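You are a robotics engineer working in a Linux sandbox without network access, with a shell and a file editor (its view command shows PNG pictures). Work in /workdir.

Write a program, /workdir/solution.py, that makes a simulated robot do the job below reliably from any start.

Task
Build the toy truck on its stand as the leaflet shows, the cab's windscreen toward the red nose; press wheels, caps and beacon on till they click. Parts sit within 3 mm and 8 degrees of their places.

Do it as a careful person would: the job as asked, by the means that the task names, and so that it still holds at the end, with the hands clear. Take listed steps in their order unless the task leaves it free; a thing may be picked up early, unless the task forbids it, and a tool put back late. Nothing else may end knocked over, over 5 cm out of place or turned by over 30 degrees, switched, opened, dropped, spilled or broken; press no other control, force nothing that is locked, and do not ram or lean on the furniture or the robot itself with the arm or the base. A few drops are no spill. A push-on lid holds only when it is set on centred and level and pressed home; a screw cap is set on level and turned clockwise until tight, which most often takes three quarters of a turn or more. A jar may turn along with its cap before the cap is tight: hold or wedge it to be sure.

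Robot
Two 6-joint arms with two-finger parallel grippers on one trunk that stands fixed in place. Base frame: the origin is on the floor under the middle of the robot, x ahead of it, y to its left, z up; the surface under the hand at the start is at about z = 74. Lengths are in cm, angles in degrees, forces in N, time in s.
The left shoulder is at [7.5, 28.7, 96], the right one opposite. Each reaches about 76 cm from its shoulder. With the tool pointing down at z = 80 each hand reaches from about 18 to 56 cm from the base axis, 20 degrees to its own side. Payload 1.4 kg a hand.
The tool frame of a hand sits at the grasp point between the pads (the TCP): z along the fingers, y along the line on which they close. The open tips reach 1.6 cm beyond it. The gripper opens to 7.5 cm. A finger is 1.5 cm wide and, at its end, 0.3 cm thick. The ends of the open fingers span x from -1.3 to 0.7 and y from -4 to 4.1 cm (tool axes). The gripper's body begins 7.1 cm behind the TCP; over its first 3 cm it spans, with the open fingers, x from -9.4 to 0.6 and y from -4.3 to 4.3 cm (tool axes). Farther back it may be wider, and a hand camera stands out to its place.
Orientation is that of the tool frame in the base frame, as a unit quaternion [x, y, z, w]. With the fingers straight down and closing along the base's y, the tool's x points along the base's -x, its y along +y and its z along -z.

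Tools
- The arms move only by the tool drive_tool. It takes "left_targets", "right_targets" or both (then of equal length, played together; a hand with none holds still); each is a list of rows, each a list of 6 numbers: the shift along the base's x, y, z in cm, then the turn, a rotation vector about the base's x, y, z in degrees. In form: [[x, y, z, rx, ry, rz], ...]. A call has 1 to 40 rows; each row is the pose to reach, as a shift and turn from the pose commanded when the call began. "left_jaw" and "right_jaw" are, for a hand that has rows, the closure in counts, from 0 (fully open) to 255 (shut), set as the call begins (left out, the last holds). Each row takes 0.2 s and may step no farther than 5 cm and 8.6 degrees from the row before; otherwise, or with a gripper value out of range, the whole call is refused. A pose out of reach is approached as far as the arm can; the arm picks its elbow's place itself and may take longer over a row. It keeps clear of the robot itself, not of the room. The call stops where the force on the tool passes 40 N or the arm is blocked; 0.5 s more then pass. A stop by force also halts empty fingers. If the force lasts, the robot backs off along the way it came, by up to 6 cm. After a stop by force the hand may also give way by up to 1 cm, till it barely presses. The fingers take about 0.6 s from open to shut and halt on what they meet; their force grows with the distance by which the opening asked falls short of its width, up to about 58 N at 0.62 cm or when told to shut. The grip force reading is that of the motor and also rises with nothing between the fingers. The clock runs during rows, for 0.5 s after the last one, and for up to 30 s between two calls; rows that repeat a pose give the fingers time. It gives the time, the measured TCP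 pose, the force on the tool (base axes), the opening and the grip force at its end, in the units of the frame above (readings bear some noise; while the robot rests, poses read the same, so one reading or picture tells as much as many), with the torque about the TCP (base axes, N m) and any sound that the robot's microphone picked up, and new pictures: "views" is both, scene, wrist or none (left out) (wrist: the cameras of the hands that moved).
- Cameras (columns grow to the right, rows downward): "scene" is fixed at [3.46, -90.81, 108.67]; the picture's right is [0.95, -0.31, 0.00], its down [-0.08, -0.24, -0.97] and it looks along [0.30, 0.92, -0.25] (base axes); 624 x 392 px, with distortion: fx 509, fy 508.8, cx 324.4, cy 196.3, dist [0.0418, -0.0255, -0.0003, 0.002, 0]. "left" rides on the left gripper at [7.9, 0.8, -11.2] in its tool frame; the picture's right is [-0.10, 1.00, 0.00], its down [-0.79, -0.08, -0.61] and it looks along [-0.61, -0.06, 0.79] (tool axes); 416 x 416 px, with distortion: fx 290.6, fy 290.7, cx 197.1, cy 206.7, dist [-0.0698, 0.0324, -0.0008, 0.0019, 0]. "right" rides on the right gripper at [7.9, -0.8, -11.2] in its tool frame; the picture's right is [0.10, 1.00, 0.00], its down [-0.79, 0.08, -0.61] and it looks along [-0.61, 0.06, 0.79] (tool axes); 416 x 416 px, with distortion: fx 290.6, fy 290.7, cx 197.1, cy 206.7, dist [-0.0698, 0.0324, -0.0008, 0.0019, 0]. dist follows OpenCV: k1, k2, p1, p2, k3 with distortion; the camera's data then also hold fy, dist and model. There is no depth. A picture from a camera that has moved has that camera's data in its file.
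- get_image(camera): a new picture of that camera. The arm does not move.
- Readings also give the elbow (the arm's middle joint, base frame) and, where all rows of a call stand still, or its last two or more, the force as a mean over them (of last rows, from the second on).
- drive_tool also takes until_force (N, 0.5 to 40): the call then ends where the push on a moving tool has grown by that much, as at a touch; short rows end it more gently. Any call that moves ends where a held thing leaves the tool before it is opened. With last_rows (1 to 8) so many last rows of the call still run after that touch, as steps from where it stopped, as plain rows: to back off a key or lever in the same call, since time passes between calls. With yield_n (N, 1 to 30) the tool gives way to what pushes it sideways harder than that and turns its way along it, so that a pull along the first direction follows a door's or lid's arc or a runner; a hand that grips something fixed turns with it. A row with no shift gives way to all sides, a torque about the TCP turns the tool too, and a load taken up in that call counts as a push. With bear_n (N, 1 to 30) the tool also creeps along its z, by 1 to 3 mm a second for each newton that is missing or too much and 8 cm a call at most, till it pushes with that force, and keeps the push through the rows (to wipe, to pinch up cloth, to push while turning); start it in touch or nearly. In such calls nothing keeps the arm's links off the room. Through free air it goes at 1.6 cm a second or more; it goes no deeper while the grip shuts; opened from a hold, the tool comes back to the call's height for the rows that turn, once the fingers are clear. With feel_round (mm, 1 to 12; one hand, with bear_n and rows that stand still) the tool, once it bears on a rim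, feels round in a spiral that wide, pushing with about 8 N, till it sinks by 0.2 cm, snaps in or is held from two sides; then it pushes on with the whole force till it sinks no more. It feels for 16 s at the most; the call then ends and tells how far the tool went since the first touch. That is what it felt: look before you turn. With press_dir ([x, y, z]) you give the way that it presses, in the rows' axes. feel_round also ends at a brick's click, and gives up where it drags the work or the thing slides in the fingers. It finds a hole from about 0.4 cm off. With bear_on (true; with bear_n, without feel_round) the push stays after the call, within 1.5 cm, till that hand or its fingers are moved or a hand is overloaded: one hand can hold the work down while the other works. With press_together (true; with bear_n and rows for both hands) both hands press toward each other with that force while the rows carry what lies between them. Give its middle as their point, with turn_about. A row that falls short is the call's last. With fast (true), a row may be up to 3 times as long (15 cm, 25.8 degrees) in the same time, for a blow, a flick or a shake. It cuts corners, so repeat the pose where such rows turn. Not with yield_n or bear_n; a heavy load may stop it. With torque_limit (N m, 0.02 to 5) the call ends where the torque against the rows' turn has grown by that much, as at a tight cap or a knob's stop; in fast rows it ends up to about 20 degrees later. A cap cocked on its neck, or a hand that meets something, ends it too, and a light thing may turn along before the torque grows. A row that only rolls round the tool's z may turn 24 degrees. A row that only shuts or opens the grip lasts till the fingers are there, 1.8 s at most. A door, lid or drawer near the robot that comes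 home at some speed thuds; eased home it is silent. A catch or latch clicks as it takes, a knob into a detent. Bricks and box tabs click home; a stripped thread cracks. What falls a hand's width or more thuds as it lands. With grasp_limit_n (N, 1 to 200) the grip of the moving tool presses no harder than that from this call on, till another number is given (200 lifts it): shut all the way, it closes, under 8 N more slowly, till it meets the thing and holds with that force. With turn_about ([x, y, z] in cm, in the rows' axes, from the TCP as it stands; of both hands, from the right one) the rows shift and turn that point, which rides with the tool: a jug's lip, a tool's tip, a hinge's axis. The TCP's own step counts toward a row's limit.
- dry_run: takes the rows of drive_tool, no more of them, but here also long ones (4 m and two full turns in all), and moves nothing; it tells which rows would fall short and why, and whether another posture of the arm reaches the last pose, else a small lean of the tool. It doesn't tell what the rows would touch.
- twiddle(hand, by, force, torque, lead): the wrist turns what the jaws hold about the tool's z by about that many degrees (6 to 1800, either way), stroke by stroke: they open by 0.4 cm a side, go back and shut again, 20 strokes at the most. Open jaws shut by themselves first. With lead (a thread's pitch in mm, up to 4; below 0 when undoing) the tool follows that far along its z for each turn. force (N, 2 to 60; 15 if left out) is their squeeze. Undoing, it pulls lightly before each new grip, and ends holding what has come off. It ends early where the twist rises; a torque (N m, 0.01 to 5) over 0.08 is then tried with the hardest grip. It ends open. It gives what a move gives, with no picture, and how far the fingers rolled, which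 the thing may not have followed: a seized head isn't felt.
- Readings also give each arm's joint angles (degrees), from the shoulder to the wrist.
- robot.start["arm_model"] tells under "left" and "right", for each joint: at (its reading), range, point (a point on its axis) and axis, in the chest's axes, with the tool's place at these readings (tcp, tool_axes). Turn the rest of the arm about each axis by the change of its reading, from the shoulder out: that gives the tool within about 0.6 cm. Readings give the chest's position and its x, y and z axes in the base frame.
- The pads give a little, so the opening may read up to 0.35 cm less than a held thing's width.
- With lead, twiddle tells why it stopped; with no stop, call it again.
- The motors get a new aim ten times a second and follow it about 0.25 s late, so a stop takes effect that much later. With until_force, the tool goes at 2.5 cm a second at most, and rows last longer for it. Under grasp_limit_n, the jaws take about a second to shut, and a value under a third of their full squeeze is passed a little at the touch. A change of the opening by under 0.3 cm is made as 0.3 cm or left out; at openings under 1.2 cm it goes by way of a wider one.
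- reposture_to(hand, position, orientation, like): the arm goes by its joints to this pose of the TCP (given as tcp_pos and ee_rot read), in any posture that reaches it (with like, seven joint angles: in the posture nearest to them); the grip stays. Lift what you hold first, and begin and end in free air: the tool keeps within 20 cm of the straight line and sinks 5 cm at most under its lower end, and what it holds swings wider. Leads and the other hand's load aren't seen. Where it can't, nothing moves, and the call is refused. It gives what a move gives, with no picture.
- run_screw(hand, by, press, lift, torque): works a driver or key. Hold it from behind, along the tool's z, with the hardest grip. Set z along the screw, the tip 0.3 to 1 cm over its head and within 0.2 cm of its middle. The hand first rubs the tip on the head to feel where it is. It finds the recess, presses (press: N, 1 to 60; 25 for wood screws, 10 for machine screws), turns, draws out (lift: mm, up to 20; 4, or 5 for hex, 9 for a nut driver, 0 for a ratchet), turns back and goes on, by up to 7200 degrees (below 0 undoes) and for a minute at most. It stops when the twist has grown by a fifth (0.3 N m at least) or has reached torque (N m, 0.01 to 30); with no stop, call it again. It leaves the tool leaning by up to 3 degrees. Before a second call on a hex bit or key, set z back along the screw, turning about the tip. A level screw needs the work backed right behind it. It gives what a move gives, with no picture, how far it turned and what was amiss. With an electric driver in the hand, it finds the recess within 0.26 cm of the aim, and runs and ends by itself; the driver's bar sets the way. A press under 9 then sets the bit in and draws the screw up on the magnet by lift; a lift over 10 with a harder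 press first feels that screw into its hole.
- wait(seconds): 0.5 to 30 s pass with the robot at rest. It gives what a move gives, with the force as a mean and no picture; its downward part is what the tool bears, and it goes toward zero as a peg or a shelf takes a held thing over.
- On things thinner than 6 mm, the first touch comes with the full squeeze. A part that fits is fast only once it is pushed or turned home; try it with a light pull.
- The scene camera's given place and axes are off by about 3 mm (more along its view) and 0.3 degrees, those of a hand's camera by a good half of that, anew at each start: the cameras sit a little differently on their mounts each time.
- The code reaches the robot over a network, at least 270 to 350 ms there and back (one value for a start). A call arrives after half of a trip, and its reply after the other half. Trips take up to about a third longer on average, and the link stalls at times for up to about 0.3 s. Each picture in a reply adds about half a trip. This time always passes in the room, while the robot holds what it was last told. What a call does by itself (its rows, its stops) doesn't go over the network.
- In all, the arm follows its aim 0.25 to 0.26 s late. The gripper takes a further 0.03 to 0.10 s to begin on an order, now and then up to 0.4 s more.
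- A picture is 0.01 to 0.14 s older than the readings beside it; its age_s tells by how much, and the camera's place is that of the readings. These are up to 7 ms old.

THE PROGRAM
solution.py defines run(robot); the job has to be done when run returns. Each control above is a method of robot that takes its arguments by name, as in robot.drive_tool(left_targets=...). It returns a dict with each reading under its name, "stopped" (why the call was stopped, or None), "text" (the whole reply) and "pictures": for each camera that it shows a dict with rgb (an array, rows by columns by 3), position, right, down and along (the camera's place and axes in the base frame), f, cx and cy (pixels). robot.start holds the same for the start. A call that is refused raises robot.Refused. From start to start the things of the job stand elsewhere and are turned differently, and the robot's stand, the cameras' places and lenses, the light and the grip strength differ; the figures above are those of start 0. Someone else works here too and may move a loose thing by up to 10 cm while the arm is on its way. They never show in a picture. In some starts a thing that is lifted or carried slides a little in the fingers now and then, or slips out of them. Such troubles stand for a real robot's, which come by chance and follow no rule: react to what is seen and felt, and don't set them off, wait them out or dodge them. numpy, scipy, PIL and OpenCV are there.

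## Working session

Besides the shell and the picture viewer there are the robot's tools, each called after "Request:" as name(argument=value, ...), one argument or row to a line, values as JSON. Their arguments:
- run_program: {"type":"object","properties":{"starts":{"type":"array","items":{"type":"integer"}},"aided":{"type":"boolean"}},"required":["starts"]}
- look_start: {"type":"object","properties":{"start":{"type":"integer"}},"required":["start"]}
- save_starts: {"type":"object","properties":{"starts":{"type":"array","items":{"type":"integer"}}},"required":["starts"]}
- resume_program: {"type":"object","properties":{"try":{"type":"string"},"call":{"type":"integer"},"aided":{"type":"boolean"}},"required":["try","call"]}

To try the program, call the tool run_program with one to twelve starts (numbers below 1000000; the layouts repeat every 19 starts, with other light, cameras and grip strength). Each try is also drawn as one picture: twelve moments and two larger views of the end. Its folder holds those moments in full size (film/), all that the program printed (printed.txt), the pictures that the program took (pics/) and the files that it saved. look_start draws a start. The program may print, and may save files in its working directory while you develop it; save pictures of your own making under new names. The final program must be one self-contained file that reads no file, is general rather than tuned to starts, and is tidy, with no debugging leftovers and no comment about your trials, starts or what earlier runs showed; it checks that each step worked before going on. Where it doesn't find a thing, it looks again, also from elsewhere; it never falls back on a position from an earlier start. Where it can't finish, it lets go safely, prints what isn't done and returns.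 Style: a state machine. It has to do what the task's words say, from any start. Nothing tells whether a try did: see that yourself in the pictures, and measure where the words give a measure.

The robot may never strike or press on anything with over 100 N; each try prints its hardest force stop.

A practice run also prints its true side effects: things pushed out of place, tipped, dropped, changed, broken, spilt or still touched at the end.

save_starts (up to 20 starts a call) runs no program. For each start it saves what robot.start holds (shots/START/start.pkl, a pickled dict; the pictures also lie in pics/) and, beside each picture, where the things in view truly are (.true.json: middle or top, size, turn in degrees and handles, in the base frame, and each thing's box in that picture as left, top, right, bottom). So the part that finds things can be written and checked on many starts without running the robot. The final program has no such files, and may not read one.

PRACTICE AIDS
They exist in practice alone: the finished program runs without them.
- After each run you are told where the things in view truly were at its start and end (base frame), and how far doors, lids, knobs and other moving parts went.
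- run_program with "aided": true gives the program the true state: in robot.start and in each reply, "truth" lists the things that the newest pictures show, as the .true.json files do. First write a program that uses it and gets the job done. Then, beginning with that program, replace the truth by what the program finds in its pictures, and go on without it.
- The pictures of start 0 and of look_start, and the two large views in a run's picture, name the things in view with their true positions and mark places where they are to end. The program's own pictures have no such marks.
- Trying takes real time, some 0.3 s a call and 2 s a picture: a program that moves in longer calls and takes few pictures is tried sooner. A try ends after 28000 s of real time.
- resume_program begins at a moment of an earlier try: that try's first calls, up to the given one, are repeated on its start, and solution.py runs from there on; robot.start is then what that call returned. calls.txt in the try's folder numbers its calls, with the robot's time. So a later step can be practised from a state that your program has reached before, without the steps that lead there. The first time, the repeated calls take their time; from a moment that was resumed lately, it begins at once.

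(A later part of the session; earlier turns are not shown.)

```bash
cd /workdir; cat src/g_scene.py
```

```text
# ---------------------------------------------------------------- what lies where

DECK_LEVEL = 76.5
ON_STAND = pose((0, 0, CHASSIS_LEVEL - MAT_LEVEL))
MAT_CELLS = np.array([(x, y, 0) for x in np.arange(-33, 33.1) for y in np.arange(-18.5, 9.6)])
ON_RESTS = pose((0, -14, DECK_LEVEL - MAT_LEVEL))


def camera_pose(picture):
    left, _, right = np.linalg.svd(np.array([picture['right'], picture['down'], picture['along']], float).T)
    return pose(picture['position'], left @ right)


def read_pose(reading, hand):
    return pose(reading[hand + '_tcp_pos'], Rotation.from_quat(reading[hand + '_ee_rot']).as_matrix())


class Thing:
    """One part in the room. It is sure once close pictures agree on it, and fitted once it is on the truck."""

    def __init__(self, kind):
        self.kind, self.shape = kind, kind.shape
        self.sightings = self.misses = self.troubles = self.carries = 0
        self.quality = 0.0
        self.sure = self.fitted = self.ends_known = self.doubted = False

    def __repr__(self):
        return self.kind.name


class Scene:
    """Follows the arms and all things through the pictures of the hand cameras."""

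    GOOD = 0.4

    def __init__(self, start):
        self.belief = Belief()
        self.things, self.lenses, self.mounts, self.openings = [], {}, {}, {}
        self.hints, self.cover, self.calibrated = [], np.full(len(MAT_CELLS), 0.6), set()
        self.chassis = self.stand = self.mat = self.leaflet = None
        self.read(start)
        for hand in SIDES:
            picture = start['pictures'][hand]
            self.lenses[hand] = Lens(picture)
            self.mounts[hand] = inverse(read_pose(start, hand)) @ camera_pose(picture)
            self.belief.put((hand, 'camera'), self.mounts[hand],
                            spread([0.15, 0.15, 0.25], 0.2, self.mounts[hand][:3, :3]), hand)

    def read(self, reading):
        for hand, side in SIDES.items():
            self.belief.read_joints(hand, arm_joints(side, read_pose(reading, hand)))
            self.openings[hand] = reading[hand + '_grip_width']

    def frame(self, key):
        return self.belief.frame(key)

    def holder(self, thing):
        parent = self.belief.parents[thing]
        return parent if parent in SIDES else None

    def of_kind(self, kind):
        return [thing for thing in self.things if thing.kind is kind]

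    def add(self, kind, frame, covariance, parent=None):
        thing = Thing(kind)
        self.things.append(thing)
        self.belief.put(thing, frame, covariance, parent)
        return thing

    def hint(self, kind, point, merit):
        """Notes a place where a part of this kind may be."""
        near = [hint for hint in self.hints if hint[0] is kind and np.linalg.norm(point - hint[1]) < 2.5]
        if all(merit > hint[2] for hint in near):
            self.hints = [hint for hint in self.hints if not any(hint is other for other in near)] + [(kind, point, merit)]

    def take_hint(self, kinds, reach):
        """The likeliest place for a part of one of these kinds, up to this far off the mat, or None."""
        known = [(thing.shape, inverse(self.frame(thing))) for thing in self.things if thing.sightings > 1 and not thing.fitted]
        hints = [hint for hint in self.hints if hint[0] in kinds and self.off_mat(hint[1]) < reach
                 and all(shape.distance(apply(back, [hint[1]]))[0] > 0.5 for shape, back in known)]
        best = max(hints, key=lambda hint: hint[2] - 0.03 * max(self.off_mat(hint[1]), 0), default=None)
        self.hints = [hint for hint in self.hints if hint is not best]
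        return best

    def forget(self, thing):
        self.hint(thing.kind, np.r_[self.frame(thing)[:2, 3], MAT_LEVEL + 1], 1.0 + thing.sure)
        self.remove(thing)

    def remove(self, thing):
        for other in self.things:
            if self.belief.parents[other] is thing:
                self.belief.hand_over(other, None)
        self.things.remove(thing)
        self.belief.drop(thing)

    def blockers(self, hand, without=None, move=np.eye(4)):
        """What may stand between this hand's camera and a thing; move shifts the truck, its stand and the mat."""
        result = [(PLATFORM, np.eye(4))] + [(thing.shape, move @ self.frame(thing) if thing.fitted else self.frame(thing))
                                            for thing in self.things if thing is not without]
        for other, side in SIDES.items():
            opening = round(self.openings[other], 1)
            if other != hand:
                result.append((hand_shape(side, opening), self.frame(other)))
            elif without != hand:
                result.append((finger_shape(opening), self.frame(hand)))
        return result

    def observe(self, hand, picture):
        """Takes in a picture: corrects the camera's pose and the poses of the things in it."""
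        tool = camera_pose(picture) @ inverse(self.mounts[hand])
        self.belief.read_joints(hand, arm_joints(SIDES[hand], tool))
        view = View(self.lenses[hand], picture, self.frame((hand, 'camera')))
        view.hand, view.fits = hand, {}
        view.anchored = bool(self.mat) and self.anchor(view)
        for thing in sorted(self.things, key=lambda thing: (not thing.sure, thing is not self.chassis, -thing.shape.radius)):
            if not (thing is self.mat and view.anchored or thing in (self.mat, self.stand) and hand not in self.calibrated):
                self.track(view, thing)
                if not view.anchored and thing in view.fits and view.fits[thing].taken:
                    view.anchored = self.anchor(view)
        for thing in [thing for thing in self.things if not thing.fitted and not self.holder(thing)]:
            if thing.misses > (2.5 if thing.sure else min(thing.sightings, 2) - 0.1):
                self.forget(thing)
        if view.anchored:
            self.note_cover(view)
        return view

    def note_cover(self, view):
        """Keeps track of where the mat was last seen bare."""
        points = apply(self.frame(self.mat), MAT_CELLS)
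        index = np.flatnonzero(unit(view.camera[:3, 3] - points)[:, 2] > 0.45)
        index = index[view.sees(points[index], self.blockers(view.hand, self.mat))]
        if len(index):
            self.cover[index] += 0.5 * ((sample(view.bare, view.project(points[index])[None])[0] < 0.3) - self.cover[index])

    def anchor(self, view):
        """Places the camera by the mat's grid, unless one line might be taken for the next. Tells whether it did."""
        guess, camera, eye = self.frame(self.mat), (view.hand, 'camera'), view.camera[:3, 3]
        others = self.blockers(view.hand, self.mat)
        lines = Lines(view, GRID, guess, 0, others)
        if len(lines.points) < 8:
            return False
        middle = apply(guess, lines.points.mean(axis=0))
        slide = (np.eye(3) - np.outer(middle - eye, EZ) / (middle - eye)[2]) @ carry(middle - guess[:3, 3])[:3]
        doubt, lever = self.belief.doubt(self.mat, camera), carry(guess[:3, 3] - eye)
        leeway = 1.45 - 2.5 * np.sqrt(np.linalg.eigvalsh(slide @ doubt @ slide.T).max())
        fits = [Fit(GRID, guess, doubt + lever @ spread(0.1, 0.5) @ lever.T, [view], others, (3, 1.5, 0.8, 0.5), guess @ pose(shift))
                for shift in (np.zeros(3), lines.nearest_shift(guess)) if np.abs(shift).max() < leeway]
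        fit = max(fits, key=lambda fit: fit.support, default=None)
        if not fit or fit.support < 4 or Lines(view, GRID, fit.frame, 0, others).contrast() < 2:
            return False
        step, quality = self.grid_step(view, fit.frame)
        if quality < 0.45 and view.hand not in self.calibrated:
            return False
        self.calibrated.add(view.hand)
        if step.any():
            self.belief.loosen_arm(view.hand, 2.0)
            fit = Fit(GRID, guess, doubt + spread(2, 0.5), [view], others, (0.8, 0.5), fit.frame @ pose(step))
        change, floor = twist_between(guess, fit.frame), lever @ spread(0.012, 0.04) @ lever.T
        if change @ np.linalg.solve(doubt + fit.covariance + floor, change) > 40:
            self.belief.loosen_arm(view.hand)
        self.accept(view, self.mat, fit, floor)
        return True

    def grid_step(self, view, grid):
        """By how many squares the chassis shows a fit of the grid to be off, and how well the chassis then fits."""
        def quality(step):
            move = grid @ pose(step) @ inverse(self.frame(self.mat))
            others = self.blockers(view.hand, self.chassis, move)
            fit = Fit(CHASSIS.shape, move @ self.frame(self.chassis), spread(0.08, 1), [view], others, (1.5, 0.9))
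            return fit.quality if fit.expected > 60 else 0

        step, best = np.zeros(3), quality(np.zeros(3))
        if 0 < best < 0.42:
            rated = [(quality(np.array(other)), np.array(other)) for other in product((-2, 0, 2), (-2, 0, 2), (0,)) if any(other)]
            rival, other = max(rated, key=lambda item: item[0])
            if rival > max(0.45, best + 0.12):
                step, best = other, rival
        return step, best

    def track(self, view, thing):
        guess = self.frame(thing)
        if not self.in_sight(view, guess, thing.shape):
            return
        if thing not in (self.stand, self.mat):
            self.belief.loosen(thing, spread(0.005, 0.05))
        others = self.blockers(view.hand, thing)
        doubt = self.belief.doubt(thing, (view.hand, 'camera'))
        fit = self.search(view, thing.shape, guess, doubt, others)
        for shift, angle, poor in ((0.25, 1.5, 0.45), (1.0, 3, 0.3)) if thing is self.chassis else ():
            if fit.expected > 60 and (fit.surprise > 20 or fit.quality < poor):
                wider = self.search(view, thing.shape, guess, doubt + spread(shift, angle), others)
                if wider.quality > max(self.GOOD, fit.quality + 0.08 * (fit.surprise < 20)) - 0.01:
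                    fit = wider
                    self.jostle(4 * shift if view.anchored else 1)
                    if not view.anchored:
                        self.belief.loosen_arm(view.hand, 0.4 * shift)
        view.fits[thing] = fit
        fit.taken = max(fit.quality, fit.match - 0.2) > self.GOOD and fit.support > 6 and fit.surprise < 40
        if fit.taken:
            self.accept(view, thing, fit)
        elif fit.expected > 14 and thing.kind in LOOSE_KINDS:
            patch = Patch(view, thing.kind, view.project(apply(guess, thing.kind.anchor)), others)
            thing.misses += 1 if patch.filling(guess) < 0.55 else 0.3

    def jostle(self, share=1.0):
        """Allows for the chassis to have moved within the play of its stand."""
        self.belief.loosen(self.chassis, share ** 2 * spread([0.06, 0.06, 0.01], [0.3, 0.1, 1.2]))

    @staticmethod
    def in_sight(view, frame, shape):
        middle = apply(frame, shape.middle)
        depth = (middle - view.camera[:3, 3]) @ view.camera[:3, 2]
        if shape.radius > 20:
            return True
        if not 3 < depth < 30 + 8 * shape.radius:
            return False
        pixel, reach = view.project(middle), view.lens.f * shape.radius / depth
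        return (pixel > -reach).all() and (pixel < np.array(view.lens.size) + reach).all()

    @staticmethod
    def search(view, shape, guess, doubt, others):
        """Fits a shape, searching as widely as the doubt about it asks."""
        distance = np.linalg.norm(apply(guess, shape.middle) - view.camera[:3, 3])
        across = view.camera[:3, :2]
        blur = np.sqrt(np.trace(across.T @ doubt[:3, :3] @ across) / 2) * view.lens.f / distance
        doubt = doubt + spread(0.01, 0.05)
        starts = [guess]
        if blur > 1.5:
            edges = Edges(view, shape, guess, 0, others)
            if len(edges.points):
                shifts = edges.best_shifts(min(3 * blur + 2, 60), 3 if blur > 5 else 1)
                eye = view.camera[:3, 3]
                middle = edges.pixels.mean(axis=0)
                starts = [about(eye, swing(view.rays(middle), view.rays(middle + shift))) @ guess for shift in shifts]
        widths = (6, 4, 2.5, 1.5, 0.9) if blur > 5 else (3, 1.5, 0.9)
        fits = [Fit(shape, guess, doubt, [view], others, widths, start) for start in starts]
        return max(fits, key=lambda fit: fit.support)

    def accept(self, view, key, fit, floor=None):
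        """Puts a fit into the filter, trusting it no further than a floor, or than shapes and lenses allow."""
        if floor is None:
            offset = fit.frame[:3, 3] - view.camera[:3, 3]
            distance = np.linalg.norm(offset)
            depth = 0.04 if key in SIDES else 5.0 if self.holder(key) else 0.006 * distance ** 2 / key.shape.radius
            floor = spread([0.0008 * distance, 0.0008 * distance, max(depth, 0.003 * distance)], 0.15, swing(EZ, unit(offset)))
            floor += spread(0.15, 0.3) * (key is self.mat or key is self.leaflet)
        damping = np.linalg.inv(np.eye(6) + fit.information @ floor)
        self.belief.absorb(key, (view.hand, 'camera'), view.camera, fit.frame, damping @ fit.information,
                           damping @ fit.pull, alone=key is self.leaflet or fit.quality < 0.5 and view.hand in self.calibrated)
        view.camera = self.frame((view.hand, 'camera'))
        if key not in SIDES:
            key.sightings, key.misses, key.quality = key.sightings + 1, 0, fit.quality

    def check_fingers(self, view):
        """Learns how the camera sits on its hand from where it shows the fingertips."""
        shape = finger_shape(round(self.openings[view.hand], 2))
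        doubt = self.belief.doubt(view.hand, (view.hand, 'camera'))
        fit = Fit(shape, self.frame(view.hand), doubt, [view], widths=(6, 3, 1.5, 0.9))
        if fit.quality > 0.5:
            self.accept(view, view.hand, fit)
        return fit

    def blobs(self, view, colour, others):
        """Middle and area of each patch of a colour that no known thing accounts for."""
        mask = (view.share(colour) > 0.5).astype(np.uint8) * view.lens.inside
        for shape, frame in others:
            silhouette(view, shape, frame, mask, 0, rim=5)
        mask = cv2.morphologyEx(mask, cv2.MORPH_CLOSE, np.ones((3, 3), np.uint8))
        mask = cv2.morphologyEx(mask, cv2.MORPH_OPEN, np.ones((3, 3), np.uint8))
        _, _, stats, middles = cv2.connectedComponentsWithStats(mask)
        return [(middle, area) for middle, area in zip(middles[1:], stats[1:, cv2.CC_STAT_AREA]) if area > 15]

    def find_chassis(self, view):
        """Finds the chassis on its stand in a picture from above."""
        others = self.blockers(view.hand)
        blobs = sorted(self.blobs(view, 'red', others), key=lambda blob: -blob[1])[:12]
        wood = cv2.blur(view.share('wood'), (5, 5))
        grid = np.array([[x, y, 0] for x in np.linspace(-9, 7, 12) for y in np.linspace(-3.5, 3.5, 6)])
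        ring = np.array([[x, y, -2] for x in np.linspace(-9, 9, 12) for y in (-6.5, 6.5)])
        rated = []
        for pixel, _ in blobs:
            nose = view.on_level(pixel, CHASSIS_LEVEL)
            for yaw in np.arange(0, 360, 6) * DEG:
                for across in (-3.3, 0, 3.3):
                    frame = flat_pose(*nose, yaw) @ pose((-8.5, across, 0))
                    inside, around = (view.project(apply(frame, points))[None] for points in (grid, ring))
                    rated.append((sample(wood, inside).mean() * sample(view.share('mat'), around).mean(), frame))
        fits = []
        for _, guess in sorted(rated, key=lambda item: -item[0])[:4]:
            fits.append(self.search(view, CHASSIS.shape, guess, spread([1, 1, 2], 4), others))
        best = max(fits, key=lambda fit: fit.support, default=None)
        if best is None or best.quality < 0.33 or best.expected < 90:
            return False
        level = flat_pose(*best.frame[:2, 3], MAT_LEVEL, yaw_of(best.frame))
        self.mat = self.add(MAT, level, spread([10, 10, 0.001], [0.001, 0.001, 20]))
        self.stand = self.add(STAND, ON_STAND, spread(0.02, 0.05), self.mat)
        self.chassis = self.add(CHASSIS, ON_STAND, spread([0.05, 0.05, 0.015], [0.1, 0.05, 0.5]), self.mat)
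        for thing in self.things:
            thing.fitted = thing.sure = True
        doubt = self.belief.doubt(self.chassis, (view.hand, 'camera'))
        self.accept(view, self.chassis, Fit(CHASSIS.shape, level @ ON_STAND, doubt, [view], others, (1.5, 0.9), best.frame))
        self.anchor(view)
        return True

    def find_deck(self, view):
        """Looks for the deck on its rests."""
        rests, others = self.frame(self.mat) @ ON_RESTS, self.blockers(view.hand)
        own = spread([0.5, 0.5, 0.05], [1, 1, 3])
        doubt = own + self.belief.doubt(self.mat, (view.hand, 'camera'))
        guesses = [rests @ flat_pose(0, 0, 0, yaw) for yaw in (0, np.pi)]
        fit, guess = max(((self.search(view, DECK.shape, guess, doubt, others), guess) for guess in guesses),
                         key=lambda item: item[0].support)
        if fit.quality > 0.45 and fit.support > 60 and fit.surprise < 25:
            fit.guess, fit.own = guess, own
            self.adopt(view, self.add(DECK, guess, own), fit)

    def find_leaflet(self, view):
        """Looks for the leaflet behind the mat; till it is found, a wide one is assumed."""
        others, mat = self.blockers(view.hand), self.frame(self.mat)
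        doubt = spread([2, 2, 0.2], [1, 1, 4], mat[:3, :3])
        fits = [Fit(LEAFLET.shape, mat @ flat_pose(x, y, TABLE_LEVEL - MAT_LEVEL, 0), doubt, [view], others,
                    (12, 8, 4, 2, 1)) for x in np.arange(-10, 11, 2) for y in (13.5, 16)]
        fits = [fit for fit in fits if fit.quality > 0.65 and fit.support > 25 and fit.surprise < 12
                and np.linalg.eigvalsh(fit.covariance[:2, :2]).max() < 0.5 ** 2]
        if fits:
            best = max(fits, key=lambda fit: fit.support)
            self.leaflet = self.add(LEAFLET, best.frame, spread([0.7, 0.7, 0.2], [1.5, 1.5, 1.5]))
            self.leaflet.fitted = True

    def off_mat(self, points):
        """How far points lie outside the mat's outline; negative within it."""
        local = apply(inverse(self.frame(self.mat)), points)[..., :2]
        return np.maximum(np.array(MAT_BOX[::2]) - local, local - np.array(MAT_BOX[1::2])).max(axis=-1)

    def resting_guesses(self, view, kind, pixel):
        """The poses in which a part could rest so that its colour shows at this pixel."""
        edge = self.off_mat(view.on_level(pixel, MAT_LEVEL + 0.5))
        levels = [level for level, fits in ((MAT_LEVEL, edge < 1), (TABLE_LEVEL, edge > -1)) if fits]
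        for level in [DECK_LEVEL - 0.4] if kind is DECK else levels:
            for rest, height, yaws in kind.rests:
                for yaw in yaws:
                    rotation = turn(EZ, yaw) @ rest
                    anchor = rotation @ kind.anchor + (0.8 * height * EZ if kind.colour == 'bright' else 0)
                    yield pose(view.on_level(pixel, level + height + anchor[2]) - anchor, rotation)

    def identify(self, view, kind, pixel, others, loose=False, tries=5):
        """Fits of a part to the patch of its colour at this pixel, the likeliest first; a loose one may lean."""
        point, patch = view.on_level(pixel, MAT_LEVEL + 1), Patch(view, kind, pixel, others)
        guesses = sorted(self.resting_guesses(view, kind, pixel),
                         key=lambda guess: -patch.overlap(guess) - (kind in SLEEVES and guess[2, 2] > 0.99))
        at_edge = abs(self.off_mat(point)) < kind.shape.radius + 0.5
        lever = carry(point - self.frame(self.mat)[:3, 3])
        doubt = lever @ self.belief.doubt(self.mat, (view.hand, 'camera')) @ lever.T
        fits = []
        for guess, tilt in product(guesses[:tries], (15,) if loose else (1.5, 15) if at_edge else (1.5,)):
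            if patch.overlap(guess) > 0.3:
                own = spread([1, 1, 0.5 if loose or at_edge else 0.05], [tilt, tilt, 15])
                fit = Fit(kind.shape, guess, own + doubt, [view], others, (5, 3, 1.5, 0.9))
                fit.guess, fit.own = guess, own
                fit.merit = patch.rate(fit) - 0.01 * fit.surprise - 0.005 * tilt * (1 + (kind in SLEEVES))
                fits.append(fit)
        return sorted(fits, key=lambda fit: -fit.merit)

    def intrudes(self, shape, frame, things):
        """Those of the things that a shape at this pose would be well inside of."""
        points = apply(frame, shape.cloud)
        return [thing for thing in things if thing is not self.mat and np.mean(
            thing.shape.distance(apply(inverse(self.frame(thing)), points)) < (-0.4 if thing.fitted else 0)) > 0.1]

    def discover(self, view, kinds, reach, keen=False):
        """Adds the parts of these kinds that the view shows within reach of the mat; if keen, in odd poses too."""
        if DECK in kinds and not self.of_kind(DECK):
            self.find_deck(view)
        for kind in kinds:
            others = self.blockers(view.hand)
            masks = [item for item in others if item[0] is not MAT.shape]
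            for pixel, area in self.blobs(view, kind.colour, masks):
                point = view.on_level(pixel, MAT_LEVEL + 1)
                distance = np.linalg.norm(point - view.camera[:3, 3])
                size = area * (distance / view.lens.f) ** 2
                if distance > 42 or self.off_mat(point) > reach or not kind.sizes[0] < size < kind.sizes[1]:
                    continue
                fits = self.identify(view, kind, pixel, others)[:1]
                if keen:
                    fits += self.identify(view, kind, pixel, others, loose=True)[:1]
                fit = next((fit for fit in fits if self.convincing(view, kind, fit, others)
                            and not self.intrudes(kind.shape, fit.frame, self.things)), None)
                if fit:
                    thing = self.add(kind, fit.guess, fit.own)
                    self.adopt(view, thing, fit)
                    for other in [other for other in self.things if not other.sure and other.shape.radius < kind.shape.radius]:
                        if self.intrudes(other.shape, self.frame(other), [thing]):
                            self.forget(other)
                    others = self.blockers(view.hand)
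                elif fits and fits[0].merit > 0.8 and not keen:
                    self.hint(kind, fits[0].frame[:3, 3], fits[0].merit)

    @staticmethod
    def convincing(view, kind, fit, others):
        shown = view.sees(apply(fit.frame, kind.shape.cloud), [item for item in others if item[0] is not MAT.shape]).mean()
        edges = max(fit.quality, fit.match - 0.25) + 2 * fit.bonus if kind in SLEEVES else fit.quality
        return (edges > (0.35 if kind in (CAP, BEACON) else 0.5) and fit.overlap > 0.6 and fit.support > 6 and fit.surprise < 25
                and shown > (0.6 if kind is DECK or fit.merit > 1.45 and fit.support > 20 else 0.8))

    def adopt(self, view, thing, fit):
        """Begins a thing's estimate anew from a fit."""
        self.belief.put(thing, fit.guess, fit.own)
        thing.sure = thing.ends_known = False
        fit.taken, view.fits[thing] = True, fit
        self.accept(view, thing, fit)

    def review(self, view, thing):
        """Weighs the tracked pose of a loose part against fresh fits. Tells whether it stood."""
        kind, tracked = thing.kind, view.fits.get(thing)
        others, pixel = self.blockers(view.hand, thing), view.project(apply(self.frame(thing), kind.anchor))
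        fits = self.identify(view, kind, pixel, others) + self.identify(view, kind, pixel, others, loose=True, tries=2)
        fresh = max(fits, key=lambda fit: fit.merit, default=None)
        if tracked and tracked.taken and (not fresh or thing.kind.apart(fresh.frame, tracked.frame) < 0.35
                                          or Patch(view, kind, pixel, others).rate(tracked) > fresh.merit - 0.07):
            return True
        if fresh and self.convincing(view, kind, fresh, others):
            self.adopt(view, thing, fresh)
        return False

    def relocate(self, view, thing, doubt, earlier=None):
        """Seeks a thing that may have moved by about this much (base axes), and moves it if it is clearly elsewhere.

        A held thing has moved only if the new pose suits this view far better than it suits an earlier one.
        """
        guess, others, tracked = self.frame(thing), self.blockers(view.hand, thing), view.fits.get(thing)
        twists = np.random.default_rng(0).multivariate_normal(np.zeros(6), doubt, 16) * (np.arange(16) > 0)[:, None]
        wide = doubt + self.belief.doubt(thing, (view.hand, 'camera'))
        fits = [Fit(thing.shape, guess, wide, [view], others, (6, 3, 1.5, 0.9), twisted(guess, twist)) for twist in twists]
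        fit = max(fits, key=lambda fit: fit.support * (fit.match + fit.quality) * np.exp(-0.01 * fit.surprise))
        before = tracked.quality + tracked.match if tracked and tracked.surprise < 12 else 0.7
        fit.taken = fit.quality + fit.match > max(before + 0.22, 1.1) and fit.support > 6 and fit.surprise < 25
        if fit.taken and earlier:
            earlier.camera = view.camera
            trials = [Fit(thing.shape, frame, spread(0.01, 0.1), [shown], others, (1.2,))
                      for shown in (view, earlier) for frame in (fit.frame, guess)]
            fit.taken = np.dot([1, -1, -1, 1], [trial.quality + trial.match for trial in trials]) > 0.5
        if fit.taken:
            axes = np.kron(np.eye(2), self.frame(self.belief.parents[thing])[:3, :3])
            self.belief.loosen(thing, axes.T @ doubt @ axes)
            self.accept(view, thing, fit)
            view.fits[thing] = fit
        return fit.taken

    def settle(self, thing):
        """A part that is nearly in one of its resting poses is in that pose."""
        frame, kind = self.frame(thing), thing.kind
        if kind is DECK:
            return
        for rest, height, _ in kind.rests:
            up = unit(frame[2, :3] * ([1, 1, 0] if abs(rest[2, 2]) < 0.5 else EZ) + 1e-9) if kind.spun else rest[2]
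            level = height + (MAT_LEVEL if self.off_mat(frame[:3, 3]) < 0 else TABLE_LEVEL)
            settled = pose((*frame[:2, 3], level), swing(frame[:3, :3] @ up, EZ) @ frame[:3, :3])
            change, sureness = twist_between(frame, settled), np.diag([0, 0, 0.03 ** -2, (0.7 * DEG) ** -2, (0.7 * DEG) ** -2, 0])
            if change @ np.linalg.solve(self.belief.doubt(thing, None) + spread(0.06, 7 / kind.shape.radius), change) < 12:
                self.belief.absorb(thing, None, np.eye(4), settled, sureness, np.zeros(6), alone=True)
                return

    def filling(self, view, thing, frame):
        """How much of a part at this pose shows its colours; None if too little of it would be in sight."""
        points = apply(frame, thing.shape.cloud[::3])
        shown = view.sees(points, self.blockers(view.hand, thing))
        if shown.mean() < 0.25 or np.linalg.norm(frame[:3, 3] - view.camera[:3, 3]) > 26:
            return None
        pixels = view.project(points[shown])[None]
        return np.max([sample(view.share(colour), pixels)[0] for colour in thing.kind.colours], axis=0).mean()

    def shows_post(self, view, top, without):
        """Whether the view shows the bare end of a post at this point; None if it cannot tell."""
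        points = top - np.array([0.15, 0.3, 0.45])[:, None] * EZ
        others = [item for item in self.blockers(view.hand, without) if item[0] is not CHASSIS.shape]
        if not view.sees(points, others).all() or np.linalg.norm(top - view.camera[:3, 3]) > 26:
            return None
        shifts = np.array(list(product((-2, 0, 2), repeat=2)))
        return bool(sample(view.share('wood'), view.project(points) + shifts[:, None]).mean(axis=1).max() > 0.6)

    def check_ends(self, view, thing):
        """Looks for the hole in the end of a round part that faces the camera, and turns the estimate over if need be."""
        frame, reach = self.frame(thing), thing.shape.half[2]
        facing = unit(view.camera[:3, 3] - frame[:3, 3]) @ frame[:3, 2]
        spots = [np.c_[circle(radius, count=10), np.full(10, np.sign(facing) * reach)] for radius in (0.08, 0.5)]
        points = apply(frame, np.concatenate(spots))
        if abs(facing) < 0.4 or not view.sees(points, self.blockers(view.hand, thing)).all():
            return
        light = sample(view.smooth, view.project(points)[None])[0].max(axis=1)
        if (np.median(light[:10]) < 0.72 * np.median(light[10:])) == (facing > 0):
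            self.belief.values[thing] = self.belief.values[thing] @ pose(rotation=turn(EX, np.pi))
        thing.ends_known = True

    def grasp(self, hand, thing, axis):
        """The fingers have shut on a part: that centres it and turns this axis of it across them."""
        self.belief.hand_over(thing, hand)
        held = self.belief.values[thing]
        axis = unit(held[1, :3] * [1, 1, 0]) if thing.kind.spun and abs(axis[2]) < 0.5 else axis
        held = pose(held[:3, 3] * [1, 0, 1], swing(held[:3, :3] @ axis, EY) @ held[:3, :3])
        self.belief.values[thing] = held
        self.belief.loosen(thing, spread([0.06, 1, 0.03], [20, 1.5, 20]))
        self.belief.absorb(thing, hand, np.eye(4), held, np.diag([0, 0.02 ** -2, 0, (0.5 * DEG) ** -2, 0, (0.5 * DEG) ** -2]),
                           np.zeros(6), alone=True)
```

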